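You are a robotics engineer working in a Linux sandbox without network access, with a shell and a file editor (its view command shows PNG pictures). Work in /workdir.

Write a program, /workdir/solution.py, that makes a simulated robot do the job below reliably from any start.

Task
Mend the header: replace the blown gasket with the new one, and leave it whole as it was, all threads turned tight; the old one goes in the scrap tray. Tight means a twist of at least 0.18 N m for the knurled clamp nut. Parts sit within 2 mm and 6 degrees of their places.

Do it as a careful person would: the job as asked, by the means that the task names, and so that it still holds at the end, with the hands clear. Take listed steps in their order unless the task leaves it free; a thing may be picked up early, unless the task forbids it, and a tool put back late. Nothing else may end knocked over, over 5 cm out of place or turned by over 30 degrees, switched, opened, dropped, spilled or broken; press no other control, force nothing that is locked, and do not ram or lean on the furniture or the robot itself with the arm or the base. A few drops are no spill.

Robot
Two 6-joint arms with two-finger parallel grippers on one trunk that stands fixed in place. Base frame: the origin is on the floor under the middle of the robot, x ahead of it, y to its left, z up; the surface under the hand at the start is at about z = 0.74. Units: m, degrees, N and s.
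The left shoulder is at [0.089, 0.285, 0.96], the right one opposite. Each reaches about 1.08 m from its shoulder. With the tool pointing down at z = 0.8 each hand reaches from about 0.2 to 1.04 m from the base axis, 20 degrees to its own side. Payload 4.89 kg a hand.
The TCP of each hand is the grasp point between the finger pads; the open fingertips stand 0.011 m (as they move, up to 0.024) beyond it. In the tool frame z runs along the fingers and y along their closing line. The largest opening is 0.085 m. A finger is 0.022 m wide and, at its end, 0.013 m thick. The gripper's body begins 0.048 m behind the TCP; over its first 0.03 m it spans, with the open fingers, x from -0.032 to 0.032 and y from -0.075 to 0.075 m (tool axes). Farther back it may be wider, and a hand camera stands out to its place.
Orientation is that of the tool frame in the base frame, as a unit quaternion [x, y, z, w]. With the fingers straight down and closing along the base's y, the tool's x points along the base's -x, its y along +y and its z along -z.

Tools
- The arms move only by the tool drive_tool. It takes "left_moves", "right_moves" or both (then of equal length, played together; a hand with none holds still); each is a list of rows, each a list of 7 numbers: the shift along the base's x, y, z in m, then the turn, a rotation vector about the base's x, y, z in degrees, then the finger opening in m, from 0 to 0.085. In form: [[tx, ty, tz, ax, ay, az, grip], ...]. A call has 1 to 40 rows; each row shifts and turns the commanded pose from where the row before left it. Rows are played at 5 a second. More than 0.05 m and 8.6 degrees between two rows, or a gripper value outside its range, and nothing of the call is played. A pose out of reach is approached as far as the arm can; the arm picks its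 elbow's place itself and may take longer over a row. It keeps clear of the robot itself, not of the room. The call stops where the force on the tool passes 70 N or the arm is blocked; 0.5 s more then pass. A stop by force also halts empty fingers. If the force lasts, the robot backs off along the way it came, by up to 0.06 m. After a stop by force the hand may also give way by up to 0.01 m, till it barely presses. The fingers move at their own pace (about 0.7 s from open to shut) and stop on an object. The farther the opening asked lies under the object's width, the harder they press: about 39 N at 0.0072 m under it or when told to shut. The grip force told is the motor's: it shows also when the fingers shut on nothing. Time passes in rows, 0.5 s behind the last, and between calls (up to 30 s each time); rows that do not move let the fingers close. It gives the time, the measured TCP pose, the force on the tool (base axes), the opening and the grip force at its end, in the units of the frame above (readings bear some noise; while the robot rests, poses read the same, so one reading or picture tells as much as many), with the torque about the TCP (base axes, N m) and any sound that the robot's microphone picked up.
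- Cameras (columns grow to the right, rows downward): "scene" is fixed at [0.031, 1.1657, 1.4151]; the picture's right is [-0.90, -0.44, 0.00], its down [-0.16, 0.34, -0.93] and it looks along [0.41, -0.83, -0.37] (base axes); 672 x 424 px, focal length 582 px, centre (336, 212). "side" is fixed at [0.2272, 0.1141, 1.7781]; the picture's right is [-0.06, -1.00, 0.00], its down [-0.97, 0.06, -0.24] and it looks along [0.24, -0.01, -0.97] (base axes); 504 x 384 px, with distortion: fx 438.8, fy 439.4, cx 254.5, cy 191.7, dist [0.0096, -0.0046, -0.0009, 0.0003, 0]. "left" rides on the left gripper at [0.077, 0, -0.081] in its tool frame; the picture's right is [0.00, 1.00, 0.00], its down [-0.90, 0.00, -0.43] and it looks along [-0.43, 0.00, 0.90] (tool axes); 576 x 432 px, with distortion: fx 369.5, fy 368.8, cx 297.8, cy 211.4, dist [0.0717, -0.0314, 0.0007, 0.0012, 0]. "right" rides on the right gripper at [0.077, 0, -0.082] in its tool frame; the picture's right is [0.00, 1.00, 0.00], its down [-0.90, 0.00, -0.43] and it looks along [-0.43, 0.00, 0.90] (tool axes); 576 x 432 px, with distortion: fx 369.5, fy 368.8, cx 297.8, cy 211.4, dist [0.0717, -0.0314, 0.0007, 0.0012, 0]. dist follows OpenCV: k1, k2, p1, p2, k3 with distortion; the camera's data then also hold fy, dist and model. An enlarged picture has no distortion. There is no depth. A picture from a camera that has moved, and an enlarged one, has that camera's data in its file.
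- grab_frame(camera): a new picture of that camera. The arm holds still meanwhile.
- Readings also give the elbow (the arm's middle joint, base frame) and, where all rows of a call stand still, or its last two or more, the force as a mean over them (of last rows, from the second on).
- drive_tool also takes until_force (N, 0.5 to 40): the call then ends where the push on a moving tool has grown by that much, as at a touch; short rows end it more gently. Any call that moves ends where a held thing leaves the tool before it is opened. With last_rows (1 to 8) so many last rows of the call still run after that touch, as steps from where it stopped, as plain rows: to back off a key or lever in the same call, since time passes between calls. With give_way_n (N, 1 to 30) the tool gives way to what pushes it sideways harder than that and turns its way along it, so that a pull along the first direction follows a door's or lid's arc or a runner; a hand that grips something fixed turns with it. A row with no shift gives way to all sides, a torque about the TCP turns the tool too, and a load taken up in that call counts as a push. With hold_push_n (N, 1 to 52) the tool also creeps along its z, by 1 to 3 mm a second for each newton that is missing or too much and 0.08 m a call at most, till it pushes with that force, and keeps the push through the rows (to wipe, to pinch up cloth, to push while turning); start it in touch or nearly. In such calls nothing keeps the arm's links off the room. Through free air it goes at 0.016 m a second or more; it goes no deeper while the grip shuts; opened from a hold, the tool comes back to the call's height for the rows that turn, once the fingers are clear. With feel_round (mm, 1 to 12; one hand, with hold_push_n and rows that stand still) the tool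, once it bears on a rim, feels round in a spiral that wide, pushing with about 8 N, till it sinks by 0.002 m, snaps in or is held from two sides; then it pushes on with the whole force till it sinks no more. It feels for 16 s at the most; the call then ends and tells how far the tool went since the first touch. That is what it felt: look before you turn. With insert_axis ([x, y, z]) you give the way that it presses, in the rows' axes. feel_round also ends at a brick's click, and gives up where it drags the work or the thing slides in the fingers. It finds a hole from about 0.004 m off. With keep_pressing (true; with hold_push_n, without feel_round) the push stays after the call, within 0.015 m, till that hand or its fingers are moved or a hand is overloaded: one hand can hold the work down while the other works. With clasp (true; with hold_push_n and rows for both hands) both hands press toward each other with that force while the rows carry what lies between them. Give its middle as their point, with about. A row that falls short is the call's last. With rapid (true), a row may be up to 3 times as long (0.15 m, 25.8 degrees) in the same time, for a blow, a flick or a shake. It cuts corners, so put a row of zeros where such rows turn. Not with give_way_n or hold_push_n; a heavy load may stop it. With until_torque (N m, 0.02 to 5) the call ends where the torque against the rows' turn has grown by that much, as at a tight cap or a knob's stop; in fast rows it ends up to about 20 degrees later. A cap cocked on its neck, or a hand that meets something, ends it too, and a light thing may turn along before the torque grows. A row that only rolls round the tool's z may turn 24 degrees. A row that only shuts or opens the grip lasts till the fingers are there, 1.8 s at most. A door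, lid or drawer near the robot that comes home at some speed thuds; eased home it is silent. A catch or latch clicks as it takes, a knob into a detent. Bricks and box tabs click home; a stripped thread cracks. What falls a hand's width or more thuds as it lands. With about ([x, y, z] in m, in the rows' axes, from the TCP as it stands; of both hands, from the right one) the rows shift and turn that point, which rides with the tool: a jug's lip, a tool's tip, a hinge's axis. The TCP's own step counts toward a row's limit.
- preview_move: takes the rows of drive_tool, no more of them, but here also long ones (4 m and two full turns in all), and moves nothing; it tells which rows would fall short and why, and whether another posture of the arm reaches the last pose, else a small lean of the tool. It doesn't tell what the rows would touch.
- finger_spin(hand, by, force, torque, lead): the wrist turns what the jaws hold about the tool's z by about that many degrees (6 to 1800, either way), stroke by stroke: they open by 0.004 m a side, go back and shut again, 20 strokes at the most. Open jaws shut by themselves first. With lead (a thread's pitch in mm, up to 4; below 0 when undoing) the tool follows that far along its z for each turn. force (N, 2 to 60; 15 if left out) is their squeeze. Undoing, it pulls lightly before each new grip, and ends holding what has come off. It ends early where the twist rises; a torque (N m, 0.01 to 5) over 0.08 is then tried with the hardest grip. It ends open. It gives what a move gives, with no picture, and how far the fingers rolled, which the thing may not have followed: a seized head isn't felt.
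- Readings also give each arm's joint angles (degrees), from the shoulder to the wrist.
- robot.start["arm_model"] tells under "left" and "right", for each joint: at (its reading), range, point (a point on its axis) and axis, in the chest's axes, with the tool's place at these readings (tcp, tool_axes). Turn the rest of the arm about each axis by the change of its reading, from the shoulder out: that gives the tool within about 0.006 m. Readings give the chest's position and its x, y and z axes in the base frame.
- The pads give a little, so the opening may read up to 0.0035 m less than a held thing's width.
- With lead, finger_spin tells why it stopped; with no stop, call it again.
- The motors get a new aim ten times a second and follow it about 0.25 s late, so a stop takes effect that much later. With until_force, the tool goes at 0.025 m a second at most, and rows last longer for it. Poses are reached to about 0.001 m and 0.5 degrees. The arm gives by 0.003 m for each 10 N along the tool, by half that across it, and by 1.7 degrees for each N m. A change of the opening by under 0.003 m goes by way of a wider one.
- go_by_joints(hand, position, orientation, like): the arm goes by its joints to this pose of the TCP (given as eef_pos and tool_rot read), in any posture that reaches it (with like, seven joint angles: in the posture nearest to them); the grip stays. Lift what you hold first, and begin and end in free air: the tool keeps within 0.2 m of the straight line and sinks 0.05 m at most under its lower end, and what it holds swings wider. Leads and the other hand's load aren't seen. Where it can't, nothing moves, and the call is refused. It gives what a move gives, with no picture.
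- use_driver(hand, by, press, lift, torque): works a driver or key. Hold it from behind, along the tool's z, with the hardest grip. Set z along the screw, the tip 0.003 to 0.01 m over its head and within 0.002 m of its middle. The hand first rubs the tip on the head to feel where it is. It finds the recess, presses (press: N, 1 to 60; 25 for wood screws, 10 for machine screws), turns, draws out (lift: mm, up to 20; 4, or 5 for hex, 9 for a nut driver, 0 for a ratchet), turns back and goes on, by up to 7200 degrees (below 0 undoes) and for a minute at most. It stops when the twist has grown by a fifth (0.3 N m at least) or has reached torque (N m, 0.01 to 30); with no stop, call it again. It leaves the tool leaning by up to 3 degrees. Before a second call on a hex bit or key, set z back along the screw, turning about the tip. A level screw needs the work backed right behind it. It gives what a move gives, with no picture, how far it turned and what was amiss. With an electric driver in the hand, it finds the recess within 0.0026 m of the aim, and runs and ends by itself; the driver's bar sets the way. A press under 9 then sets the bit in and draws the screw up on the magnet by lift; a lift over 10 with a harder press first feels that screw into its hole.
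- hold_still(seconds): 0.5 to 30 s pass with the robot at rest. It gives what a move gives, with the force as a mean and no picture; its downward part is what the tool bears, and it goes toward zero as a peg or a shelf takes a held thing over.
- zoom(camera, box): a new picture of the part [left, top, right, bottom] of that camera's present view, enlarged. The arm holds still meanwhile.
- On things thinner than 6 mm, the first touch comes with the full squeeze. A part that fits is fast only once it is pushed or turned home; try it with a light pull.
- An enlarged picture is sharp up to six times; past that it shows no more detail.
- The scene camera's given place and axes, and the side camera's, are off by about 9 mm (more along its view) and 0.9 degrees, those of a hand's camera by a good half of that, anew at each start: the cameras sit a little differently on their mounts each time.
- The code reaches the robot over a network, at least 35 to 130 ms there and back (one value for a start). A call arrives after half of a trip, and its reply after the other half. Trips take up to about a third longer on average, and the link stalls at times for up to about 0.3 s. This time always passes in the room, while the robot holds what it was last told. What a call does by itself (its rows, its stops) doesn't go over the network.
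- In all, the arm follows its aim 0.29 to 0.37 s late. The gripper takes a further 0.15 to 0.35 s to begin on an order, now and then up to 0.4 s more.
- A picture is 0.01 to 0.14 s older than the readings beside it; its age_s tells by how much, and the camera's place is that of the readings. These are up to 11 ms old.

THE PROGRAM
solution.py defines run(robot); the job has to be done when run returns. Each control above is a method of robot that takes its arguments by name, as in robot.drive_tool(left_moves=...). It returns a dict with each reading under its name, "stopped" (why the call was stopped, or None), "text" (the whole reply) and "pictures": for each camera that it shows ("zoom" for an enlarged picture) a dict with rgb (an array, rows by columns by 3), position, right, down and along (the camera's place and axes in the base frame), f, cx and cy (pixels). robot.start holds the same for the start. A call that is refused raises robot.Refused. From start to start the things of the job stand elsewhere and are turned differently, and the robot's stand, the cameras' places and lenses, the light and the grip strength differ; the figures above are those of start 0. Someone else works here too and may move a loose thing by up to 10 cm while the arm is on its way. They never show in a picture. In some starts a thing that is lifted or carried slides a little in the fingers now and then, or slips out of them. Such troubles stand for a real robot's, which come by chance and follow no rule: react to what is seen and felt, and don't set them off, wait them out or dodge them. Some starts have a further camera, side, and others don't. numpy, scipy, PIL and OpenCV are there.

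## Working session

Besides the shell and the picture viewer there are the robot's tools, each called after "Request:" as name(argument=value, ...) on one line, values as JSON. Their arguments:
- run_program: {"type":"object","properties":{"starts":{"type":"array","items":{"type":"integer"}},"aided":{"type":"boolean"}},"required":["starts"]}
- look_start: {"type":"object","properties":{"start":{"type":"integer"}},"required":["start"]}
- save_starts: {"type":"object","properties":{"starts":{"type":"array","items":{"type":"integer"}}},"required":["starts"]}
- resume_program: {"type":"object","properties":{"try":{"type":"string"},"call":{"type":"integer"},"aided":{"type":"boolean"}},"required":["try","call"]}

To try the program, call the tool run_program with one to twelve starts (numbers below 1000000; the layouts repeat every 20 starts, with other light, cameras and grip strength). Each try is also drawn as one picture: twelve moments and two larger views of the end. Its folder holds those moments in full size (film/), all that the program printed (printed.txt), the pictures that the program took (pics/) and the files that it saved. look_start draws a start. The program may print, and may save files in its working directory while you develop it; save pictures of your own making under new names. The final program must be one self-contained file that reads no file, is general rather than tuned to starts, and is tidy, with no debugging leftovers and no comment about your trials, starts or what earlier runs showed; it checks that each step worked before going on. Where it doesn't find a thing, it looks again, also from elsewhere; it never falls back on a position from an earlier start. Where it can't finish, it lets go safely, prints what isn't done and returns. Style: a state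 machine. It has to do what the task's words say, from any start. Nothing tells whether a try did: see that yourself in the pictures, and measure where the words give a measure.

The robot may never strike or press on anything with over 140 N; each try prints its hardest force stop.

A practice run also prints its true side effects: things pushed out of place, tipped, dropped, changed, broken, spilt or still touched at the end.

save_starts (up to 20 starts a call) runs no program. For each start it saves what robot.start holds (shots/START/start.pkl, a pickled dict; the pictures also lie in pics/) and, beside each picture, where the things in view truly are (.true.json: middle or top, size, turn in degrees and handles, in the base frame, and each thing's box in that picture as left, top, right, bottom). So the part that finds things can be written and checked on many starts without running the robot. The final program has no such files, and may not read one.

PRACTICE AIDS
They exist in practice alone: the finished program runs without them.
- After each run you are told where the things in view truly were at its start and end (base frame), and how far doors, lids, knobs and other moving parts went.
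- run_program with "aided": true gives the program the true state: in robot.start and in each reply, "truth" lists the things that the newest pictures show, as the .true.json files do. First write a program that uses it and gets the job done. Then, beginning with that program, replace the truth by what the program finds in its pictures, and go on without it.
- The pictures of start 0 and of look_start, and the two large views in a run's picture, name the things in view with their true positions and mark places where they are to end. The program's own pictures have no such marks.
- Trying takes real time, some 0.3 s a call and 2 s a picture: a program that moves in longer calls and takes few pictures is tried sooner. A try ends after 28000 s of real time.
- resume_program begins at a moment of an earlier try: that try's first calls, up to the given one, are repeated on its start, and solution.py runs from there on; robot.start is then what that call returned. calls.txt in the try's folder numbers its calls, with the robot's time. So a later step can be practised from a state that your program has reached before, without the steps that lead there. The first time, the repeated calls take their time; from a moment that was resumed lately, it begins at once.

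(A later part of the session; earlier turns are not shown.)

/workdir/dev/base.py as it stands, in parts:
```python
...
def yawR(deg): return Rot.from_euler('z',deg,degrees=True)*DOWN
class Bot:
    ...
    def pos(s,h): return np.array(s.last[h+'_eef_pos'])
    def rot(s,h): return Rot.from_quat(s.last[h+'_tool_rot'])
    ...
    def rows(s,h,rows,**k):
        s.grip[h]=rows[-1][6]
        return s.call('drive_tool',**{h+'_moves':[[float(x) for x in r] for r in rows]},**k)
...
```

Request:
run_program(starts=[0], aided=true)

```text
start 0: the program ran to its end; ended at 233 s after 119 calls; force stops 2, the hardest at 97 N; side effects: none; picture: runs/005_start0/film.png
truly, at the start (base frame, m): new gasket middle [0.512, -0.073, 0.759], turned -107.0 degrees; header casting middle [0.556, 0.125, 0.788], turned -90.0 degrees; clamp yoke middle [0.527, 0.125, 0.798], turned -90.0 degrees; knurled clamp nut middle [0.527, 0.16, 0.823], turned -90.0 degrees; knurled clamp nut middle [0.527, 0.09, 0.823], turned -90.0 degrees; blown gasket middle [0.527, 0.125, 0.771], turned -90.0 degrees; scrap tray top [0.395, -0.066, 0.744], turned -93.0 degrees; whistle lever middle [0.433, -0.259, 0.764], turned -90.0 degrees; gasket rest middle [0.512, -0.073, 0.749], turned -107.0 degrees; valve spring middle [0.363, -0.21, 0.759], turned -90.0 degrees; steel ball middle [0.363, -0.26, 0.761], turned -90.0 degrees; scrap tray middle [0.395, -0.066, 0.751], turned -93.0 degrees; valve plunger middle [0.363, -0.315, 0.763], turned -90.0 degrees; acorn nut middle [0.439, -0.363, 0.763], turned -90.0 degrees; whistle leaflet middle [0.731, -0.385, 0.873], turned -90.0 degrees; wet header leaflet middle [0.731, 0.055, 0.873], turned -90.0 degrees
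truly, at the end (base frame, m): new gasket middle [0.512, -0.073, 0.759], turned -107.0 degrees; header casting middle [0.556, 0.125, 0.788], turned -90.0 degrees; clamp yoke middle [0.527, 0.125, 0.798], turned -90.0 degrees; knurled clamp nut middle [0.527, 0.16, 0.823], turned -95.0 degrees; knurled clamp nut middle [0.527, 0.09, 0.823], turned -90.0 degrees; blown gasket middle [0.527, 0.125, 0.771], turned -90.0 degrees; scrap tray top [0.395, -0.068, 0.744], turned -93.0 degrees; wet header leaflet middle [0.731, 0.055, 0.873], turned -90.0 degrees; gasket rest middle [0.512, -0.073, 0.749], turned -107.0 degrees; scrap tray middle [0.395, -0.068, 0.751], turned -93.0 degrees; valve spring middle [0.363, -0.21, 0.759], turned -90.0 degrees; whistle lever middle [0.433, -0.259, 0.764], turned -90.0 degrees
0.8, -0.1] T [-0.16, 0.11, -0.03] open 0.0238 gf 35.5 stop stopped in row 4 (right hand): the force on the tool changed by as much as was asked; the commanded pose now lies on the row's line, as far along as the tool got
[([0.527, 0.125, 0.798], -90.0, 0)] [([0.556, 0.125, 0.788], -90.0, 0)]
lift t 200.4 pos [0.5269, 0.1249, 0.8304] rot [ 0.1 -0.  90.1] F [-1.8, 0.1, 0.6] T [-0.15, -0.14, -0.04] open 0.0238 gf 35.0 stop stopped in row 4 (right hand): the force on the tool changed by as much as was asked; the commanded pose now lies on the row's line, as far along as the tool got
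[([0.527, 0.125, 0.798], -90.0, 0)] [([0.556, 0.125, 0.788], -90.0, 0)]
lift t 201.9 pos [0.5269, 0.1249, 0.8304] rot [ 0.1 -0.  90.1] F [0.8, -0.7, 0.2] T [-0.18, 0.15, -0.07] open 0.0238 gf 35.3 stop stopped in row 4 (right hand): the force on the tool changed by as much as was asked; the commanded pose now lies on the row's line, as far along as the tool got
[([0.527, 0.125, 0.798], -90.0, 0)] [([0.556, 0.125, 0.788], -90.0, 0)]
lift t 203.3 pos [0.527, 0.1249, 0.8304] rot [ 0.3  0.1 90.2] F [-0.7, 0.0, 0.0] T [0.02, 0.28, 0.03] open 0.0238 gf 34.6 stop stopped in row 4 (right hand): the force on the tool changed by as much as was asked; the commanded pose now lies on the row's line, as far along as the tool got
[([0.527, 0.125, 0.798], -90.0, 0)] [([0.556, 0.125, 0.788], -90.0, 0)]
lift t 204.7 pos [0.527, 0.1249, 0.8304] rot [ 0.3  0.1 90.2] F [-1.9, -0.9, -0.3] T [-0.04, 0.08, -0.04] open 0.0238 gf 35.8 stop stopped in row 4 (right hand): the force on the tool changed by as much as was asked; the commanded pose now lies on the row's line, as far along as the tool got
[([0.527, 0.125, 0.798], -90.0, 0)] [([0.556, 0.125, 0.788], -90.0, 0)]
above t 207.8 pos [0.5251, 0.1256, 0.8295] rot [-4.8 -3.6 89.4] F [4.6, -2.6, 0.0] T [-0.11, 0.36, 0.17] open 0.025 gf 36.3 stop stopped in row 3 (right hand): the force on the tool passed its limit at 78 N (the readings are from after the stop); the commanded pose is now the measured one
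touch t 209.3 pos [0.5254, 0.1256, 0.8296] rot [-4.5 -3.2 89.5] F [0.6, -0.2, 0.9] T [-0.14, 0.31, -0.03] open 0.025 gf 36.3 stop stopped in row 4 (right hand): the force on the tool changed by as much as was asked; the commanded pose now lies on the row's line, as far along as the tool got
left t 212.1 pos [0.4101, 0.1687, 0.8898] rot [-5.6 -4.2 88.9] F [1.1, 0.7, 0.2] T [-0.02, -0.02, -0.01] open 0.0447 gf 0.0 stop None
[([0.527, 0.125, 0.798], -90.0, 0)]
```

```bash
cd /workdir; ls runs; cat runs/005*/printed.txt | cut -c1-330
```

```text
002_start0
003_start0
004_start0
005_start0
table 0.085 t 8.2 pos [0.4189, 0.0583, 0.7559] rot [0. 0. 0.] F [0.8, -0.7, 0.3] T [0.05, -0.02, 0.0] open 0.0852 gf 0.1 stop stopped in row 19 (right hand): the force on the tool changed by as much as was asked; the commanded pose now lies on the row's line, as far along as the tool got
t: 9.3 | right_eef_pos: [0.419, 0.0584, 0.7561] | right_tool_rot: [0.0, 1.0, 0.0, 0.0] | right_wrist_force: [0.3, 0.1, 0.0] | right_mean force: [0.02, 0.01, -0.17] | right_ft_torque: [-0.01, -0.01, -0.02] | right_opening: 0.0852 | right_grasp_force: 0.1 | right_joint angles: [40.2, 35.0, 0.0, 107.4, 142.3, 90.0, 40.2]
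table 0.056 t 15.0 pos [0.4201, 0.0599, 0.7596] rot [0. 0. 0.] F [0.5, -0.1, -0.1] T [0.0, 0.01, 0.0] open 0.0562 gf 0.0 stop stopped in row 15 (right hand): the force on the tool changed by as much as was asked; the commanded pose now lies on the row's line, as far along as the tool got
t: 16.1 | right_eef_pos: [0.4201, 0.0599, 0.7596] | right_tool_rot: [0.0, 1.0, 0.0, 0.0] | right_wrist_force: [-0.6, -0.4, -0.1] | right_mean force: [-0.12, -0.32, 0.17] | right_ft_torque: [-0.02, -0.01, 0.02] | right_opening: 0.0562 | right_grasp_force: 0.1 | right_joint angles: [40.2, 34.7, 0.0, 107.0, 141.7, 90.0, 40.2]
table 0.044 t 21.4 pos [0.4199, 0.0602, 0.762] rot [0. 0. 0.] F [-0.3, 0.0, 1.0] T [-0.05, -0.02, -0.02] open 0.0443 gf 0.0 stop stopped in row 13 (right hand): the force on the tool changed by as much as was asked; the commanded pose now lies on the row's line, as far along as the tool got
t: 22.5 | right_eef_pos: [0.4198, 0.0601, 0.762] | right_tool_rot: [0.0, 1.0, 0.0, 0.0] | right_wrist_force: [1.3, -0.7, -0.6] | right_mean force: [-0.02, 0.13, -0.08] | right_ft_torque: [0.0, -0.02, 0.0] | right_opening: 0.0443 | right_grasp_force: 0.1 | right_joint angles: [40.2, 34.5, 0.0, 107.0, 141.5, 90.0, 40.2]
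table 0.026 t 27.4 pos [0.4195, 0.0584, 0.7637] rot [0. 0. 0.] F [0.0, 0.2, 0.9] T [0.01, 0.0, 0.01] open 0.0263 gf 0.0 stop stopped in row 11 (right hand): the force on the tool changed by as much as was asked; the commanded pose now lies on the row's line, as far along as the tool got
t: 28.4 | right_eef_pos: [0.4195, 0.0584, 0.7637] | right_tool_rot: [0.0, 1.0, 0.0, 0.0] | right_wrist_force: [1.0, 0.1, -0.3] | right_mean force: [0.16, 0.12, -0.02] | right_ft_torque: [-0.02, -0.03, 0.0] | right_opening: 0.0263 | right_grasp_force: 0.1 | right_joint angles: [40.2, 34.1, 0.0, 107.2, 141.4, 90.0, 40.2]
table 0.01 t 33.4 pos [0.4197, 0.061, 0.7644] rot [0. 0. 0.] F [-0.1, 0.8, -0.6] T [0.0, 0.0, -0.02] open 0.0107 gf 0.1 stop stopped in row 11 (right hand): the force on the tool changed by as much as was asked; the commanded pose now lies on the row's line, as far along as the tool got
t: 34.5 | right_eef_pos: [0.4197, 0.061, 0.7644] | right_tool_rot: [0.0, 1.0, 0.0, 0.001] | right_wrist_force: [0.1, -0.5, 0.0] | right_mean force: [-0.25, 0.05, 0.49] | right_ft_torque: [-0.02, -0.01, -0.02] | right_opening: 0.0107 | right_grasp_force: 0.0 | right_joint angles: [40.3, 34.2, 0.0, 106.9, 141.2, 90.0, 40.3]
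at nut t 44.7 pos [0.53, 0.0871, 0.8897] rot [   0.     0.9 -139.7] F [0.2, 0.1, 0.0] T [0.01, 0.0, -0.01] open 0.0362 gf 0.0 stop None
shut t 46.0 pos [0.5299, 0.0871, 0.8897] rot [   0.     0.9 -139.7] F [-0.6, 0.3, 0.9] T [0.01, 0.02, 0.0] open 0.0166 gf 0.2 stop None
creep t 46.9 pos [0.5299, 0.087, 0.8887] rot [   0.     0.9 -138.7] F [0.0, -0.1, 0.5] T [0.01, 0.02, 0.0] open 0.0166 gf 0.1 stop None
creep t 47.8 pos [0.5299, 0.0871, 0.89] rot [-1.000e-01  9.000e-01 -1.377e+02] F [-0.1, 0.4, 0.3] T [-0.01, 0.03, 0.01] open 0.0166 gf 0.1 stop None
creep t 48.7 pos [0.5295, 0.0879, 0.8889] rot [-1.000e-01  9.000e-01 -1.367e+02] F [-0.3, -0.2, -0.3] T [0.0, -0.02, 0.01] open 0.0166 gf 0.1 stop None
creep t 49.6 pos [0.5295, 0.0879, 0.8889] rot [-1.000e-01  9.000e-01 -1.357e+02] F [1.1, 0.5, -0.2] T [-0.02, -0.03, -0.02] open 0.0166 gf 0.1 stop None
creep t 50.5 pos [0.5295, 0.0879, 0.8889] rot [-1.000e-01  9.000e-01 -1.347e+02] F [-0.3, 0.3, -0.4] T [-0.02, 0.02, -0.03] open 0.0166 gf 0.1 stop None
creep t 51.4 pos [0.5288, 0.0876, 0.8891] rot [-1.000e-01  9.000e-01 -1.337e+02] F [0.1, -0.7, -0.3] T [-0.01, -0.03, -0.01] open 0.0166 gf 0.0 stop None
creep t 52.3 pos [0.5288, 0.0877, 0.8892] rot [-1.000e-01  9.000e-01 -1.327e+02] F [-0.1, -0.8, 0.0] T [0.02, -0.02, 0.01] open 0.0166 gf 0.1 stop None
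creep t 53.2 pos [0.5288, 0.0877, 0.8892] rot [-1.000e-01  9.000e-01 -1.317e+02] F [0.3, 0.7, -0.4] T [0.0, 0.01, 0.02] open 0.0166 gf 0.1 stop None
stroke 0 t 56.5 pos [0.5293, 0.0873, 0.89] rot [ -0.   -0.8 160.5] F [-0.5, -0.6, -0.5] T [0.01, -0.02, 0.0] open 0.0166 gf 0.1 stop None
[([0.527, 0.16, 0.823], -90.0, 0), ([0.527, 0.09, 0.823], -90.0, 0)]
back t 61.6 pos [0.5297, 0.0873, 0.8905] rot [  -0.4    1.  -139.5] F [-0.1, 0.8, 0.4] T [-0.03, -0.01, 0.01] open 0.0166 gf 0.1 stop None
stroke 1 t 64.9 pos [0.529, 0.0877, 0.8913] rot [ -0.   -0.8 160.7] F [-0.2, -0.2, -0.1] T [0.0, -0.01, -0.02] open 0.0166 gf 0.1 stop None
[([0.527, 0.16, 0.823], -90.0, 0), ([0.527, 0.09, 0.823], -90.0, 0)]
back t 69.8 pos [0.5286, 0.0868, 0.8917] rot [  -0.3    0.9 -139.6] F [-0.1, 0.2, -0.1] T [0.01, -0.01, 0.02] open 0.0166 gf 0.1 stop None
stroke 2 t 73.1 pos [0.5296, 0.0871, 0.8931] rot [ -0.2  -0.7 160.5] F [-0.1, 0.3, -0.5] T [-0.01, 0.01, 0.03] open 0.0166 gf 0.1 stop None
[([0.527, 0.16, 0.823], -90.0, 0), ([0.527, 0.09, 0.823], -90.0, 0)]
back t 78.0 pos [0.5298, 0.087, 0.8929] rot [  -0.3    0.9 -139.8] F [0.2, 0.9, 0.3] T [0.01, -0.05, 0.01] open 0.0166 gf 0.1 stop None
stroke 3 t 81.4 pos [0.5294, 0.0869, 0.8937] rot [ -0.2  -0.8 160.5] F [-0.1, 0.2, -0.8] T [0.02, -0.02, -0.02] open 0.0166 gf 0.1 stop None
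[([0.527, 0.16, 0.823], -90.0, 0), ([0.527, 0.09, 0.823], -90.0, 0)]
back t 86.3 pos [0.5291, 0.0865, 0.8942] rot [  -0.3    0.9 -139.5] F [-0.3, -0.3, 0.5] T [-0.04, 0.03, -0.01] open 0.0166 gf 0.1 stop None
stroke 4 t 89.6 pos [0.5292, 0.0871, 0.8953] rot [ -0.2  -1.  160.5] F [-0.4, 0.2, 0.1] T [-0.01, -0.02, 0.01] open 0.0166 gf 0.0 stop None
[([0.527, 0.16, 0.823], -90.0, 0), ([0.527, 0.09, 0.823], -90.0, 0)]
back t 94.5 pos [0.529, 0.0868, 0.8964] rot [  -0.4    0.9 -139.4] F [-0.5, 0.8, 1.1] T [0.04, 0.02, 0.01] open 0.0166 gf 0.0 stop None
stroke 5 t 98.2 pos [0.5291, 0.0874, 0.8967] rot [ -0.5  -1.1 160.5] F [0.3, 0.7, 0.3] T [0.01, 0.02, 0.04] open 0.0166 gf 0.0 stop None
[([0.527, 0.16, 0.823], -90.0, 0), ([0.527, 0.09, 0.823], -90.0, 0)]
pull t 99.7 pos [0.5289, 0.086, 0.901] rot [ -0.3  -1.1 160.5] F [-0.1, -1.0, 0.1] T [0.0, 0.04, 0.01] open 0.0166 gf 0.1 stop None
[([0.527, 0.16, 0.823], -90.0, 0), ([0.527, 0.09, 0.823], -90.0, 0)]
up t 100.6 pos [0.5287, 0.0871, 0.9258] rot [ -0.3  -1.1 160.5] F [-0.3, -0.2, -0.3] T [-0.01, -0.02, 0.01] open 0.0166 gf 0.1 stop None
above t 108.6 pos [0.4228, 0.0599, 0.7739] rot [-0.1  0.1  0.1] F [-0.6, -0.3, 0.0] T [0.01, 0.01, -0.01] open 0.0166 gf 0.2 stop None
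touch t 111.5 pos [0.4201, 0.0595, 0.7642] rot [-0.1  0.1  0.1] F [0.6, 1.0, -0.4] T [0.04, -0.05, -0.02] open 0.0166 gf 0.1 stop stopped in row 12 (right hand): the force on the tool changed by as much as was asked; the commanded pose now lies on the row's line, as far along as the tool got
left t 114.3 pos [0.42, 0.0605, 0.8893] rot [0.  0.1 0.1] F [0.2, 0.6, -0.1] T [-0.02, 0.01, 0.02] open 0.0406 gf 0.1 stop None
at nut t 122.3 pos [0.5299, 0.156, 0.8884] rot [ 1.000e-01  9.000e-01 -1.348e+02] F [0.6, -0.6, 0.2] T [0.03, -0.01, -0.01] open 0.0362 gf 0.0 stop None
shut t 123.8 pos [0.5299, 0.156, 0.8884] rot [   0.     0.9 -135.3] F [0.4, 0.3, 0.0] T [0.0, -0.02, 0.02] open 0.0163 gf 0.0 stop None
stroke 0 t 127.1 pos [0.5297, 0.1567, 0.8899] rot [ -0.2  -0.8 164.9] F [0.7, 0.4, -0.5] T [0.02, -0.03, 0.0] open 0.0163 gf 0.0 stop None
[([0.527, 0.16, 0.823], -90.0, 0), ([0.527, 0.09, 0.823], -90.0, 0)]
back t 132.2 pos [0.5303, 0.1573, 0.8897] rot [-1.00e-01  7.00e-01 -1.35e+02] F [0.3, -0.6, 0.1] T [0.01, -0.01, 0.03] open 0.0163 gf 0.0 stop None
stroke 1 t 135.5 pos [0.5293, 0.1571, 0.8905] rot [ -0.2  -0.3 164.9] F [0.2, -0.1, -0.3] T [-0.01, -0.03, 0.01] open 0.0163 gf 0.1 stop None
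[([0.527, 0.16, 0.823], -90.0, 0), ([0.527, 0.09, 0.823], -90.0, 0)]
back t 140.8 pos [0.5288, 0.1568, 0.8907] rot [-1.000e-01  6.000e-01 -1.352e+02] F [-0.3, 0.6, -0.3] T [0.01, 0.0, 0.0] open 0.0163 gf 0.0 stop None
stroke 2 t 144.1 pos [0.5285, 0.1567, 0.892] rot [ -0.2  -0.8 165.2] F [0.1, 0.0, -0.6] T [-0.01, 0.02, 0.0] open 0.0163 gf 0.0 stop None
[([0.527, 0.16, 0.823], -90.0, 0), ([0.527, 0.09, 0.823], -90.0, 0)]
back t 149.2 pos [0.5299, 0.1568, 0.8924] rot [  -0.3    0.7 -135. ] F [0.0, -0.3, -0.7] T [0.04, 0.0, 0.0] open 0.0163 gf 0.1 stop None
stroke 3 t 152.7 pos [0.5299, 0.1576, 0.8936] rot [ -0.2  -0.8 164.9] F [0.0, 0.0, 1.2] T [-0.01, -0.01, -0.01] open 0.0163 gf 0.1 stop None
[([0.527, 0.16, 0.823], -90.0, 0), ([0.527, 0.09, 0.823], -90.0, 0)]
back t 158.0 pos [0.5289, 0.157, 0.8929] rot [  -0.3    0.7 -134.8] F [-0.2, 0.5, 0.5] T [-0.02, -0.02, 0.04] open 0.0163 gf 0.1 stop None
stroke 4 t 161.3 pos [0.5292, 0.1567, 0.8955] rot [ -0.3  -1.  165.3] F [-0.4, -0.2, 0.4] T [0.01, 0.0, 0.03] open 0.0163 gf 0.1 stop None
[([0.527, 0.16, 0.823], -90.0, 0), ([0.527, 0.09, 0.823], -90.0, 0)]
back t 166.4 pos [0.5291, 0.1572, 0.8944] rot [  -0.4    0.7 -134.8] F [0.1, -0.4, 0.8] T [0.01, 0.03, -0.02] open 0.0163 gf 0.1 stop None
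stroke 5 t 169.7 pos [0.5296, 0.1568, 0.896] rot [ -0.3  -0.3 164.9] F [-0.9, -0.1, -0.3] T [0.03, -0.02, -0.02] open 0.0163 gf 0.1 stop None
[([0.527, 0.16, 0.823], -90.0, 0), ([0.527, 0.09, 0.823], -90.0, 0)]
pull t 171.2 pos [0.5296, 0.1568, 0.9] rot [ -0.3  -0.3 164.7] F [0.2, 0.5, -0.9] T [-0.01, 0.0, 0.01] open 0.0163 gf 0.1 stop None
[([0.527, 0.16, 0.823], -90.0, 0), ([0.527, 0.09, 0.823], -90.0, 0)]
up t 172.1 pos [0.5285, 0.1562, 0.9258] rot [ -0.3  -0.3 164.7] F [1.3, -0.4, 0.0] T [0.01, 0.05, 0.01] open 0.0163 gf 0.0 stop None
above t 180.2 pos [0.3695, 0.0616, 0.7723] rot [-0.1  0.2 -0.1] F [-0.5, 0.1, 0.5] T [0.01, 0.02, 0.0] open 0.0163 gf 0.0 stop None
touch t 183.5 pos [0.3685, 0.0621, 0.7642] rot [ 0.   0.1 -0.1] F [0.2, 0.4, 0.1] T [-0.02, -0.01, 0.02] open 0.0163 gf 0.1 stop stopped in row 12 (right hand): the force on the tool changed by as much as was asked; the commanded pose now lies on the row's line, as far along as the tool got
left t 186.5 pos [0.3699, 0.0619, 0.8902] rot [ 0.1  0.1 -0.1] F [0.3, 0.0, 0.9] T [-0.02, -0.02, 0.01] open 0.0405 gf 0.0 stop None
[([0.527, 0.16, 0.823], -90.0, 0), ([0.527, 0.09, 0.823], -90.0, 0)]
at yoke t 194.4 pos [0.5271, 0.125, 0.8301] rot [-0.1 -0.1 90. ] F [-0.8, -0.1, 0.1] T [0.01, -0.01, -0.04] open 0.0405 gf 0.0 stop None
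shut t 196.0 pos [0.5269, 0.1249, 0.8303] rot [ 0.1 -0.1 90.1] F [2.1, -0.3, 0.1] T [0.29, -0.21, 0.0] open 0.0238 gf 35.5 stop None
lift t 197.4 pos [0.5269, 0.1249, 0.8303] rot [ 0.1 -0.  90.1] F [0.1, 0.1, 0.6] T [-0.25, 0.07, -0.08] open 0.0238 gf 34.9 stop stopped in row 4 (right hand): the force on the tool changed by as much as was asked; the commanded pose now lies on the row's line, as far along as the tool got
[([0.527, 0.125, 0.798], -90.0, 0)] [([0.556, 0.125, 0.788], -90.0, 0)]
lift t 198.9 pos [0.5269, 0.1249, 0.8303] rot [ 0.1 -0.  90.1] F [0.3, 0.8, -0.1] T [-0.16, 0.11, -0.03] open 0.0238 gf 35.5 stop stopped in row 4 (right hand): the force on the tool changed by as much as was asked; the commanded pose now lies on the row's line, as far along as the tool got
[([0.527, 0.125, 0.798], -90.0, 0)] [([0.556, 0.125, 0.788], -90.0, 0)]
lift t 200.4 pos [0.5269, 0.1249, 0.8304] rot [ 0.1 -0.  90.1] F [-1.8, 0.1, 0.6] T [-0.15, -0.14, -0.04] open 0.0238 gf 35.0 stop stopped in row 4 (right hand): the force on the tool changed by as much as was asked; the commanded pose now lies on the row's line, as far along as the tool got
[([0.527, 0.125, 0.798], -90.0, 0)] [([0.556, 0.125, 0.788], -90.0, 0)]
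lift t 201.9 pos [0.5269, 0.1249, 0.8304] rot [ 0.1 -0.  90.1] F [0.8, -0.7, 0.2] T [-0.18, 0.15, -0.07] open 0.0238 gf 35.3 stop stopped in row 4 (right hand): the force on the tool changed by as much as was asked; the commanded pose now lies on the row's line, as far along as the tool got
[([0.527, 0.125, 0.798], -90.0, 0)] [([0.556, 0.125, 0.788], -90.0, 0)]
lift t 203.3 pos [0.527, 0.1249, 0.8304] rot [ 0.3  0.1 90.2] F [-0.7, 0.0, 0.0] T [0.02, 0.28, 0.03] open 0.0238 gf 34.6 stop stopped in row 4 (right hand): the force on the tool changed by as much as was asked; the commanded pose now lies on the row's line, as far along as the tool got
[([0.527, 0.125, 0.798], -90.0, 0)] [([0.556, 0.125, 0.788], -90.0, 0)]
lift t 204.7 pos [0.527, 0.1249, 0.8304] rot [ 0.3  0.1 90.2] F [-1.9, -0.9, -0.3] T [-0.04, 0.08, -0.04] open 0.0238 gf 35.8 stop stopped in row 4 (right hand): the force on the tool changed by as much as was asked; the commanded pose now lies on the row's line, as far along as the tool got
[([0.527, 0.125, 0.798], -90.0, 0)] [([0.556, 0.125, 0.788], -90.0, 0)]
above t 207.8 pos [0.5251, 0.1256, 0.8295] rot [-4.8 -3.6 89.4] F [4.6, -2.6, 0.0] T [-0.11, 0.36, 0.17] open 0.025 gf 36.3 stop stopped in row 3 (right hand): the force on the tool passed its limit at 78 N (the readings are from after the stop); the commanded pose is now the measured one
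touch t 209.3 pos [0.5254, 0.1256, 0.8296] rot [-4.5 -3.2 89.5] F [0.6, -0.2, 0.9] T [-0.14, 0.31, -0.03] open 0.025 gf 36.3 stop stopped in row 4 (right hand): the force on the tool changed by as much as was asked; the commanded pose now lies on the row's line, as far along as the tool got
left t 212.1 pos [0.4101, 0.1687, 0.8898] rot [-5.6 -4.2 88.9] F [1.1, 0.7, 0.2] T [-0.02, -0.02, -0.01] open 0.0447 gf 0.0 stop None
[([0.527, 0.125, 0.798], -90.0, 0)]
```

```bash
cd /workdir; cat > dev/e5.py <<'EOF'
h='right'
def run(robot):
    b=Bot(robot)
    cmd=b.pos(h); yaw=0
    def step(rows,tag,**k):
        nonlocal cmd,yaw
        r=b.rows(h,rows,**k); a=np.array(rows).sum(0); cmd=cmd+a[:3]; yaw+=a[5]
        e=(b.rot(h)*yawR(yaw).inv()).as_rotvec(degrees=True)
        print(tag,r['t'],'err mm',np.round((b.pos(h)-cmd)*1e3,1),'deg',np.round(e,2),r['stopped'])
    g=0.04
    d=np.array([0.5,0.1,0.9])-cmd
    step([[*d/10,0,0,0,g]]*10,'long')
    step([[0,0,0,0,0,0,g]]*2,'still')
    for i in range(8): step([[0.0002,0,0,0,0,0,g]],'x.2')
    for i in range(6): step([[0,0,-0.001,0,0,0,g]],'z1')
    for i in range(4): step([[0,0,0.002,0,0,0,g]]*5,'z10')
    for i in range(4): step([[0,0,-0.002,0,0,0,g]]*5+[[0,0,0,0,0,0,g]]*2,'z-10 still')
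    for i in range(4): step([[0,0,0,0,0,0.3,g]],'yaw.3')
    for i in range(4): step([[0,0,0,0,0,20,g]]*2,'yaw40')
    for i in range(4): step([[0,0,0,0,0,-20,g]]*2,'yaw-40')
    for i in range(3): step([[0,0,0,0,0,0,g]],'still')
    for i in range(4): step([[0,0,-0.001,0,0,0,g]]*5,'z-5 uf',until_force=5)
    for k in range(3):
        step([[0.01,0.01,0,0,0,0,g]]*2,'xy20')
        tgt=cmd.copy()
        for i in range(4):
            step([[*(tgt-b.pos(h)),0,0,0,g]],'  corr'); print('      to target',np.round((b.pos(h)-tgt)*1e3,1))
EOF
cat dev/base.py dev/e5.py > solution.py
```

```text
(no output)
```

Request:
run_program(starts=[0,7])

```text
start 0: the program ran to its end; ended at 68 s after 58 calls; force stops 0; side effects: none; picture: runs/006_start0/film.png
truly, at the start (base frame, m): new gasket middle [0.512, -0.073, 0.759], turned -107.0 degrees; header casting middle [0.556, 0.125, 0.788], turned -90.0 degrees; clamp yoke middle [0.527, 0.125, 0.798], turned -90.0 degrees; knurled clamp nut middle [0.527, 0.16, 0.823], turned -90.0 degrees; knurled clamp nut middle [0.527, 0.09, 0.823], turned -90.0 degrees; blown gasket middle [0.527, 0.125, 0.771], turned -90.0 degrees; scrap tray top [0.395, -0.066, 0.744], turned -93.0 degrees; whistle lever middle [0.433, -0.259, 0.764], turned -90.0 degrees; gasket rest middle [0.512, -0.073, 0.749], turned -107.0 degrees; valve spring middle [0.363, -0.21, 0.759], turned -90.0 degrees; steel ball middle [0.363, -0.26, 0.761], turned -90.0 degrees; scrap tray middle [0.395, -0.066, 0.751], turned -93.0 degrees; valve plunger middle [0.363, -0.315, 0.763], turned -90.0 degrees; acorn nut middle [0.439, -0.363, 0.763], turned -90.0 degrees; whistle leaflet middle [0.731, -0.385, 0.873], turned -90.0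 degrees; wet header leaflet middle [0.731, 0.055, 0.873], turned -90.0 degrees
truly, at the end (base frame, m): new gasket middle [0.512, -0.073, 0.759], turned -107.0 degrees; header casting middle [0.556, 0.125, 0.788], turned -90.0 degrees; clamp yoke middle [0.527, 0.125, 0.798], turned -90.0 degrees; knurled clamp nut middle [0.527, 0.16, 0.823], turned -90.0 degrees; knurled clamp nut middle [0.527, 0.09, 0.823], turned -90.0 degrees; blown gasket middle [0.527, 0.125, 0.771], turned -90.0 degrees; scrap tray top [0.395, -0.066, 0.744], turned -93.0 degrees; wet header leaflet middle [0.731, 0.055, 0.873], turned -90.0 degrees; gasket rest middle [0.512, -0.073, 0.749], turned -107.0 degrees; scrap tray middle [0.395, -0.066, 0.751], turned -93.0 degrees; valve spring middle [0.363, -0.21, 0.759], turned -90.0 degrees
  0.  -0.3] None
yaw.3 33.6 err mm [ 0.1  0.1 -0.1] deg [ 0.    0.   -0.14] None
yaw.3 34.5 err mm [ 0.1  0.1 -0.1] deg [0.   0.   0.13] None
yaw.3 35.4 err mm [ 0.1  0.1 -0.1] deg [ 0.    0.   -0.17] None
yaw40 36.5 err mm [-0.5 -0.5 -0.2] deg [ 0.11  0.04 -0.09] None
yaw40 37.6 err mm [-0.5 -0.4  0. ] deg [ 0.09  0.07 -0.12] None
yaw40 38.7 err mm [-0.5 -0.3  0. ] deg [0.06 0.1  0.23] None
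yaw40 39.8 err mm [-0.4 -0.3  0. ] deg [-0.09  0.13  0.16] None
yaw-40 40.9 err mm [-0.7 -0.2  0.9] deg [ 0.06  0.1  -0.18] None
yaw-40 42.1 err mm [-0.4 -0.1 -0.2] deg [ 0.16 -0.01 -0.12] None
yaw-40 43.2 err mm [ 0.1 -0.  -0.2] deg [ 0.04 -0.11 -0.24] None
yaw-40 44.3 err mm [0.3 0.1 1.1] deg [ 0.   -0.11 -0.17] None
still 45.2 err mm [0.3 0.1 1.1] deg [ 0.   -0.11  0.06] None
still 46.1 err mm [0.3 0.1 1.1] deg [ 0.   -0.11  0.06] None
still 47.0 err mm [0.3 0.1 1.1] deg [ 0.   -0.11  0.06] None
z-5 uf 48.7 err mm [ 0.   0.3 -0.5] deg [ 0.   -0.11  0.06] None
z-5 uf 50.4 err mm [-0.7 -0.   0.5] deg [ 0.   -0.11  0.06] None
z-5 uf 52.1 err mm [-0.1  0.2  0.4] deg [ 0.   -0.11  0.06] None
z-5 uf 53.8 err mm [-0.2  0.2  0.4] deg [ 0.   -0.11  0.06] None
xy20 54.9 err mm [-1.3 -0.3  0.9] deg [0.   0.   0.06] None
  corr 55.8 err mm [-1.1 -0.6  0.5] deg [ 0.   -0.11  0.06] None
      to target [ 0.2 -0.3 -0.4]
  corr 56.7 err mm [-1.  -0.9  0. ] deg [ 0.   -0.11  0.06] None
      to target [ 0.1 -0.3 -0.5]
  corr 57.6 err mm [-0.9 -1.2 -0.5] deg [ 0.   -0.11  0.06] None
      to target [ 0.1 -0.3 -0.5]
  corr 58.5 err mm [-1.6 -0.2  0. ] deg [ 0.   -0.11  0.06] None
      to target [-0.7  1.   0.5]
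xy20 59.6 err mm [-1.2 -0.  -0.6] deg [0.   0.   0.06] None
  corr 60.5 err mm [-0.2 -0.3 -0.1] deg [ 0.   -0.11  0.06] None
      to target [ 1.  -0.3  0.5]
  corr 61.4 err mm [0.4 0.1 0.6] deg [ 0.   -0.11  0.06] None
      to target [0.6 0.4 0.7]
  corr 62.3 err mm [0.  0.3 0.2] deg [ 0.   -0.11  0.06] None
      to target [-0.4  0.2 -0.4]
  corr 63.2 err mm [-0.4  0.4 -0.2] deg [ 0.   -0.11  0.06] None
      to target [-0.4  0.1 -0.4]
xy20 64.3 err mm [ 0.2 -0.5 -0.2] deg [0.   0.   0.06] None
  corr 65.2 err mm [ 0.  -0.4 -0.2] deg [ 0.   -0.11  0.06] None
      to target [-0.2  0.1  0. ]
  corr 66.1 err mm [-0.1 -0.4 -0.1] deg [ 0.   -0.11  0.06] None
      to target [-0.1 -0.   0.1]
  corr 67.0 err mm [-0.2 -0.4  0. ] deg [ 0.   -0.11  0.06] None
      to target [-0.1 -0.   0.1]
  corr 67.9 err mm [0.5 0.3 0.2] deg [ 0.   -0.11  0.06] None
      to target [0.7 0.7 0.2]

start 7: the program ran to its end; ended at 68 s after 58 calls; force stops 0; side effects: none; picture: runs/006_start7/film.png
truly, at the start (base frame, m): new gasket middle [0.536, -0.179, 0.759], turned -98.0 degrees; header casting middle [0.556, 0.025, 0.788], turned -90.0 degrees; clamp yoke middle [0.527, 0.025, 0.798], turned -90.0 degrees; knurled clamp nut middle [0.527, 0.06, 0.823], turned -90.0 degrees; knurled clamp nut middle [0.527, -0.01, 0.823], turned -90.0 degrees; blown gasket middle [0.527, 0.025, 0.771], turned -90.0 degrees; scrap tray top [0.393, -0.168, 0.744], turned -72.0 degrees; gasket rest middle [0.536, -0.179, 0.749], turned -98.0 degrees; whistle lever middle [0.433, -0.359, 0.764], turned -90.0 degrees; wet header leaflet middle [0.731, -0.045, 0.873], turned -90.0 degrees; whistle leaflet middle [0.731, -0.485, 0.873], turned -90.0 degrees; valve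 spring middle [0.363, -0.31, 0.759], turned -90.0 degrees; scrap tray middle [0.393, -0.168, 0.751], turned -72.0 degrees; steel ball middle [0.363, -0.36, 0.761], turned -90.0 degrees; acorn nut middle [0.439, -0.463, 0.763], turned -90.0 degrees; valve plunger middle [0.363, -0.415, 0.763], turned -90.0 degrees
truly, at the end (base frame, m): new gasket middle [0.536, -0.179, 0.759], turned -98.0 degrees; header casting middle [0.556, 0.025, 0.788], turned -90.0 degrees; clamp yoke middle [0.527, 0.025, 0.798], turned -90.0 degrees; knurled clamp nut middle [0.527, 0.06, 0.823], turned -90.0 degrees; knurled clamp nut middle [0.527, -0.01, 0.823], turned -90.0 degrees; blown gasket middle [0.527, 0.025, 0.771], turned -90.0 degrees; scrap tray top [0.393, -0.168, 0.744], turned -72.0 degrees; wet header leaflet middle [0.731, -0.045, 0.873], turned -90.0 degrees; gasket rest middle [0.536, -0.179, 0.749], turned -98.0 degrees; scrap tray middle [0.393, -0.168, 0.751], turned -72.0 degrees
g [ 0.11  0.   -0.14] None
yaw.3 34.5 err mm [-0.5  0.9  0.4] deg [0.11 0.   0.13] None
yaw.3 35.4 err mm [-0.5  0.9  0.4] deg [ 0.11  0.   -0.17] None
yaw40 36.5 err mm [-0.8  0.6  0.4] deg [ 0.15 -0.07  0.17] None
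yaw40 37.6 err mm [-1.   0.4  0.6] deg [0.09 0.07 0.2 ] None
yaw40 38.7 err mm [ 0.1 -0.2  0.3] deg [0.01 0.26 0.13] None
yaw40 39.8 err mm [ 0.2 -0.2  0.3] deg [-0.21  0.15  0.16] None
yaw-40 40.9 err mm [-0.4  0.2 -0.7] deg [ 0.06  0.1  -0.18] None
yaw-40 42.0 err mm [-0.7  0.4 -0.2] deg [ 0.09  0.07 -0.21] None
yaw-40 43.0 err mm [-0.7  0.3 -0.2] deg [ 0.11  0.04 -0.24] None
yaw-40 44.1 err mm [-1.2  1.   0.1] deg [ 0.   -0.11  0.06] None
still 45.2 err mm [-1.2  1.   0.1] deg [ 0.   -0.11  0.18] None
still 46.1 err mm [-1.2  1.   0.1] deg [ 0.   -0.11  0.18] None
still 47.0 err mm [-1.2  1.   0.1] deg [ 0.   -0.11  0.18] None
z-5 uf 48.6 err mm [-0.9  0.2  0.6] deg [ 0.   -0.11  0.18] None
z-5 uf 50.4 err mm [-0.9  0.5 -0.2] deg [ 0.   -0.11  0.18] None
z-5 uf 52.1 err mm [-0.5  0.7  0.5] deg [ 0.   -0.11  0.18] None
z-5 uf 53.8 err mm [-0.6  0.4 -0.1] deg [ 0.   -0.11  0.18] None
xy20 54.8 err mm [-1.1  0.  -0.1] deg [ 0.   -0.11  0.18] None
  corr 55.8 err mm [-0.6  0.1 -0.5] deg [ 0.   -0.11  0.18] None
      to target [ 0.5  0.1 -0.4]
  corr 56.6 err mm [-0.3  0.4  0. ] deg [ 0.   -0.11  0.18] None
      to target [0.3 0.3 0.5]
  corr 57.5 err mm [-0.7 -0.2  0.5] deg [ 0.   -0.11  0.18] None
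      to target [-0.4 -0.6  0.5]
  corr 58.4 err mm [-0.2 -0.1  0.4] deg [ 0.   -0.11  0.18] None
      to target [ 0.5  0.1 -0.1]
xy20 59.5 err mm [-0.6 -0.1 -0.2] deg [ 0.   -0.11  0.18] None
  corr 60.6 err mm [ 0.  -0.3 -0.5] deg [ 0.   -0.11  0.18] None
      to target [ 0.6 -0.2 -0.3]
  corr 61.5 err mm [ 0.1 -0.1  0.3] deg [ 0.   -0.11  0.18] None
      to target [0.1 0.2 0.8]
  corr 62.4 err mm [-0.3 -0.4  0.2] deg [ 0.12 -0.11  0.18] None
      to target [-0.4 -0.3 -0.1]
  corr 63.2 err mm [-0.1  0.1  0.1] deg [ 0.   -0.11  0.18] None
      to target [ 0.2  0.5 -0.1]
xy20 64.1 err mm [-17.  -16.5  -0.1] deg [ 0.   -0.11  0.18] None
  corr 65.0 err mm [-34.1 -33.1  -0.1] deg [ 0.   -0.11  0.18] None
      to target [-17.1 -16.6   0. ]
  corr 65.9 err mm [-51.2 -49.7  -0.1] deg [ 0.   -0.11  0.18] None
      to target [-17.1 -16.6   0. ]
  corr 66.8 err mm [-68.3 -66.3  -0.1] deg [ 0.   -0.11  0.18] None
      to target [-17.1 -16.6   0. ]
  corr 67.7 err mm [-85.4 -82.9  -0.1] deg [ 0.   -0.11  0.18] None
      to target [-17.1 -16.6   0. ]
```

```bash
cd /workdir; ls runs; cat runs/006*/printed.txt | cut -c1-330
```

```text
002_start0
003_start0
004_start0
005_start0
006_start0
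006_start7
long 2.8 err mm [0.2 1.1 0.7] deg [-0.11  0.    0.  ] None
still 3.9 err mm [0.4 0.7 0.8] deg [0. 0. 0.] None
x.2 4.8 err mm [0.2 0.7 0.8] deg [0. 0. 0.] None
x.2 5.7 err mm [ 0.   0.7 -0.1] deg [0. 0. 0.] None
x.2 6.6 err mm [-0.3  0.6 -0.2] deg [0. 0. 0.] None
x.2 7.5 err mm [-0.5  0.7 -0.2] deg [0. 0. 0.] None
x.2 8.4 err mm [-0.7  0.7 -0.2] deg [0. 0. 0.] None
x.2 9.3 err mm [-0.5 -0.  -0.1] deg [0. 0. 0.] None
x.2 10.2 err mm [ 0.3  0.3 -0.3] deg [0. 0. 0.] None
x.2 11.1 err mm [ 0.1  0.3 -0.3] deg [0. 0. 0.] None
z1 12.1 err mm [0.1 0.3 0.7] deg [0. 0. 0.] None
z1 13.0 err mm [ 0.   0.3 -0.1] deg [0. 0. 0.] None
z1 13.9 err mm [-0.1  0.5  0.1] deg [0. 0. 0.] None
z1 14.8 err mm [0.  0.4 0. ] deg [0. 0. 0.] None
z1 15.7 err mm [0.  0.6 0.1] deg [0. 0. 0.] None
z1 16.6 err mm [ 0.4 -0.6  0.1] deg [0. 0. 0.] None
z10 18.3 err mm [ 0.1 -0.7 -0.1] deg [0. 0. 0.] None
z10 20.0 err mm [ 0.1 -0.7 -0.1] deg [0. 0. 0.] None
z10 21.7 err mm [-0.4  0.2  0.3] deg [0.11 0.   0.  ] None
z10 23.4 err mm [-0.2  0.4  0.3] deg [0.11 0.   0.  ] None
z-10 still 25.5 err mm [-0.6 -0.   0.6] deg [0. 0. 0.] None
z-10 still 27.6 err mm [-0.6 -0.6  0.1] deg [0. 0. 0.] None
z-10 still 29.7 err mm [ 0.  -0.5  0.1] deg [0. 0. 0.] None
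z-10 still 31.8 err mm [ 0.2  0.1 -0.1] deg [0. 0. 0.] None
yaw.3 32.7 err mm [ 0.1  0.1 -0.1] deg [ 0.   0.  -0.3] None
yaw.3 33.6 err mm [ 0.1  0.1 -0.1] deg [ 0.    0.   -0.14] None
yaw.3 34.5 err mm [ 0.1  0.1 -0.1] deg [0.   0.   0.13] None
yaw.3 35.4 err mm [ 0.1  0.1 -0.1] deg [ 0.    0.   -0.17] None
yaw40 36.5 err mm [-0.5 -0.5 -0.2] deg [ 0.11  0.04 -0.09] None
yaw40 37.6 err mm [-0.5 -0.4  0. ] deg [ 0.09  0.07 -0.12] None
yaw40 38.7 err mm [-0.5 -0.3  0. ] deg [0.06 0.1  0.23] None
yaw40 39.8 err mm [-0.4 -0.3  0. ] deg [-0.09  0.13  0.16] None
yaw-40 40.9 err mm [-0.7 -0.2  0.9] deg [ 0.06  0.1  -0.18] None
yaw-40 42.1 err mm [-0.4 -0.1 -0.2] deg [ 0.16 -0.01 -0.12] None
yaw-40 43.2 err mm [ 0.1 -0.  -0.2] deg [ 0.04 -0.11 -0.24] None
yaw-40 44.3 err mm [0.3 0.1 1.1] deg [ 0.   -0.11 -0.17] None
still 45.2 err mm [0.3 0.1 1.1] deg [ 0.   -0.11  0.06] None
still 46.1 err mm [0.3 0.1 1.1] deg [ 0.   -0.11  0.06] None
still 47.0 err mm [0.3 0.1 1.1] deg [ 0.   -0.11  0.06] None
z-5 uf 48.7 err mm [ 0.   0.3 -0.5] deg [ 0.   -0.11  0.06] None
z-5 uf 50.4 err mm [-0.7 -0.   0.5] deg [ 0.   -0.11  0.06] None
z-5 uf 52.1 err mm [-0.1  0.2  0.4] deg [ 0.   -0.11  0.06] None
z-5 uf 53.8 err mm [-0.2  0.2  0.4] deg [ 0.   -0.11  0.06] None
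xy20 54.9 err mm [-1.3 -0.3  0.9] deg [0.   0.   0.06] None
  corr 55.8 err mm [-1.1 -0.6  0.5] deg [ 0.   -0.11  0.06] None
      to target [ 0.2 -0.3 -0.4]
  corr 56.7 err mm [-1.  -0.9  0. ] deg [ 0.   -0.11  0.06] None
      to target [ 0.1 -0.3 -0.5]
  corr 57.6 err mm [-0.9 -1.2 -0.5] deg [ 0.   -0.11  0.06] None
      to target [ 0.1 -0.3 -0.5]
  corr 58.5 err mm [-1.6 -0.2  0. ] deg [ 0.   -0.11  0.06] None
      to target [-0.7  1.   0.5]
xy20 59.6 err mm [-1.2 -0.  -0.6] deg [0.   0.   0.06] None
  corr 60.5 err mm [-0.2 -0.3 -0.1] deg [ 0.   -0.11  0.06] None
      to target [ 1.  -0.3  0.5]
  corr 61.4 err mm [0.4 0.1 0.6] deg [ 0.   -0.11  0.06] None
      to target [0.6 0.4 0.7]
  corr 62.3 err mm [0.  0.3 0.2] deg [ 0.   -0.11  0.06] None
      to target [-0.4  0.2 -0.4]
  corr 63.2 err mm [-0.4  0.4 -0.2] deg [ 0.   -0.11  0.06] None
      to target [-0.4  0.1 -0.4]
xy20 64.3 err mm [ 0.2 -0.5 -0.2] deg [0.   0.   0.06] None
  corr 65.2 err mm [ 0.  -0.4 -0.2] deg [ 0.   -0.11  0.06] None
      to target [-0.2  0.1  0. ]
  corr 66.1 err mm [-0.1 -0.4 -0.1] deg [ 0.   -0.11  0.06] None
      to target [-0.1 -0.   0.1]
  corr 67.0 err mm [-0.2 -0.4  0. ] deg [ 0.   -0.11  0.06] None
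      to target [-0.1 -0.   0.1]
  corr 67.9 err mm [0.5 0.3 0.2] deg [ 0.   -0.11  0.06] None
      to target [0.7 0.7 0.2]
long 2.7 err mm [-1.1 -1.5  0.9] deg [-0.11  0.    0.  ] None
still 3.8 err mm [-1.1 -1.6  0.9] deg [0.11 0.   0.  ] None
x.2 4.7 err mm [-1.3 -1.6  0.9] deg [0.11 0.   0.  ] None
x.2 5.6 err mm [-0.9 -0.8  1. ] deg [0.11 0.   0.  ] None
x.2 6.5 err mm [-1.  -0.8  1. ] deg [0.11 0.   0.  ] None
x.2 7.4 err mm [-1.2 -0.8  1. ] deg [0.11 0.   0.  ] None
x.2 8.3 err mm [-0.8 -0.1  0.2] deg [0.11 0.   0.  ] None
x.2 9.2 err mm [-1.1  0.   0.2] deg [0.11 0.   0.  ] None
x.2 10.1 err mm [-1.3  0.   0.2] deg [0.11 0.   0.  ] None
x.2 11.0 err mm [0.2 0.  0.1] deg [0.11 0.   0.  ] None
z1 11.9 err mm [-0.6 -0.7 -0.1] deg [ 0.11 -0.11  0.  ] None
z1 12.8 err mm [-0.6 -0.6  0. ] deg [0.11 0.   0.  ] None
z1 13.8 err mm [-0.4 -0.4  0.1] deg [0.11 0.   0.  ] None
z1 14.7 err mm [-0.7 -0.8  0. ] deg [0.11 0.   0.  ] None
z1 15.6 err mm [-1.3  0.1  0.1] deg [0.11 0.   0.  ] None
z1 16.5 err mm [-1.4  0.2  0. ] deg [0.11 0.   0.  ] None
z10 18.2 err mm [-0.7  0.7 -0.1] deg [0.11 0.   0.  ] None
z10 19.9 err mm [-0.4 -0.3 -0.1] deg [0.11 0.   0.  ] None
z10 21.6 err mm [-0.4 -0.2  0. ] deg [0.11 0.   0.  ] None
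z10 23.3 err mm [-0.4  0.4 -0.3] deg [0.11 0.   0.  ] None
z-10 still 25.4 err mm [-0.9  0.1 -0.2] deg [0.11 0.   0.  ] None
z-10 still 27.6 err mm [-0.2  0.7  0.5] deg [0.11 0.   0.  ] None
z-10 still 29.7 err mm [-0.1  0.5 -0.2] deg [0.11 0.   0.  ] None
z-10 still 31.8 err mm [-1.1  0.1 -0.8] deg [0.11 0.   0.  ] None
yaw.3 32.7 err mm [-1.   0.1 -0.7] deg [ 0.11  0.   -0.3 ] None
yaw.3 33.6 err mm [-1.1  0.2 -0.7] deg [ 0.11  0.   -0.14] None
yaw.3 34.5 err mm [-0.5  0.9  0.4] deg [0.11 0.   0.13] None
yaw.3 35.4 err mm [-0.5  0.9  0.4] deg [ 0.11  0.   -0.17] None
yaw40 36.5 err mm [-0.8  0.6  0.4] deg [ 0.15 -0.07  0.17] None
yaw40 37.6 err mm [-1.   0.4  0.6] deg [0.09 0.07 0.2 ] None
yaw40 38.7 err mm [ 0.1 -0.2  0.3] deg [0.01 0.26 0.13] None
yaw40 39.8 err mm [ 0.2 -0.2  0.3] deg [-0.21  0.15  0.16] None
yaw-40 40.9 err mm [-0.4  0.2 -0.7] deg [ 0.06  0.1  -0.18] None
yaw-40 42.0 err mm [-0.7  0.4 -0.2] deg [ 0.09  0.07 -0.21] None
yaw-40 43.0 err mm [-0.7  0.3 -0.2] deg [ 0.11  0.04 -0.24] None
yaw-40 44.1 err mm [-1.2  1.   0.1] deg [ 0.   -0.11  0.06] None
still 45.2 err mm [-1.2  1.   0.1] deg [ 0.   -0.11  0.18] None
still 46.1 err mm [-1.2  1.   0.1] deg [ 0.   -0.11  0.18] None
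still 47.0 err mm [-1.2  1.   0.1] deg [ 0.   -0.11  0.18] None
z-5 uf 48.6 err mm [-0.9  0.2  0.6] deg [ 0.   -0.11  0.18] None
z-5 uf 50.4 err mm [-0.9  0.5 -0.2] deg [ 0.   -0.11  0.18] None
z-5 uf 52.1 err mm [-0.5  0.7  0.5] deg [ 0.   -0.11  0.18] None
z-5 uf 53.8 err mm [-0.6  0.4 -0.1] deg [ 0.   -0.11  0.18] None
xy20 54.8 err mm [-1.1  0.  -0.1] deg [ 0.   -0.11  0.18] None
  corr 55.8 err mm [-0.6  0.1 -0.5] deg [ 0.   -0.11  0.18] None
      to target [ 0.5  0.1 -0.4]
  corr 56.6 err mm [-0.3  0.4  0. ] deg [ 0.   -0.11  0.18] None
      to target [0.3 0.3 0.5]
  corr 57.5 err mm [-0.7 -0.2  0.5] deg [ 0.   -0.11  0.18] None
      to target [-0.4 -0.6  0.5]
  corr 58.4 err mm [-0.2 -0.1  0.4] deg [ 0.   -0.11  0.18] None
      to target [ 0.5  0.1 -0.1]
xy20 59.5 err mm [-0.6 -0.1 -0.2] deg [ 0.   -0.11  0.18] None
  corr 60.6 err mm [ 0.  -0.3 -0.5] deg [ 0.   -0.11  0.18] None
      to target [ 0.6 -0.2 -0.3]
  corr 61.5 err mm [ 0.1 -0.1  0.3] deg [ 0.   -0.11  0.18] None
      to target [0.1 0.2 0.8]
  corr 62.4 err mm [-0.3 -0.4  0.2] deg [ 0.12 -0.11  0.18] None
      to target [-0.4 -0.3 -0.1]
  corr 63.2 err mm [-0.1  0.1  0.1] deg [ 0.   -0.11  0.18] None
      to target [ 0.2  0.5 -0.1]
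xy20 64.1 err mm [-17.  -16.5  -0.1] deg [ 0.   -0.11  0.18] None
  corr 65.0 err mm [-34.1 -33.1  -0.1] deg [ 0.   -0.11  0.18] None
      to target [-17.1 -16.6   0. ]
  corr 65.9 err mm [-51.2 -49.7  -0.1] deg [ 0.   -0.11  0.18] None
      to target [-17.1 -16.6   0. ]
  corr 66.8 err mm [-68.3 -66.3  -0.1] deg [ 0.   -0.11  0.18] None
      to target [-17.1 -16.6   0. ]
  corr 67.7 err mm [-85.4 -82.9  -0.1] deg [ 0.   -0.11  0.18] None
      to target [-17.1 -16.6   0. ]
```

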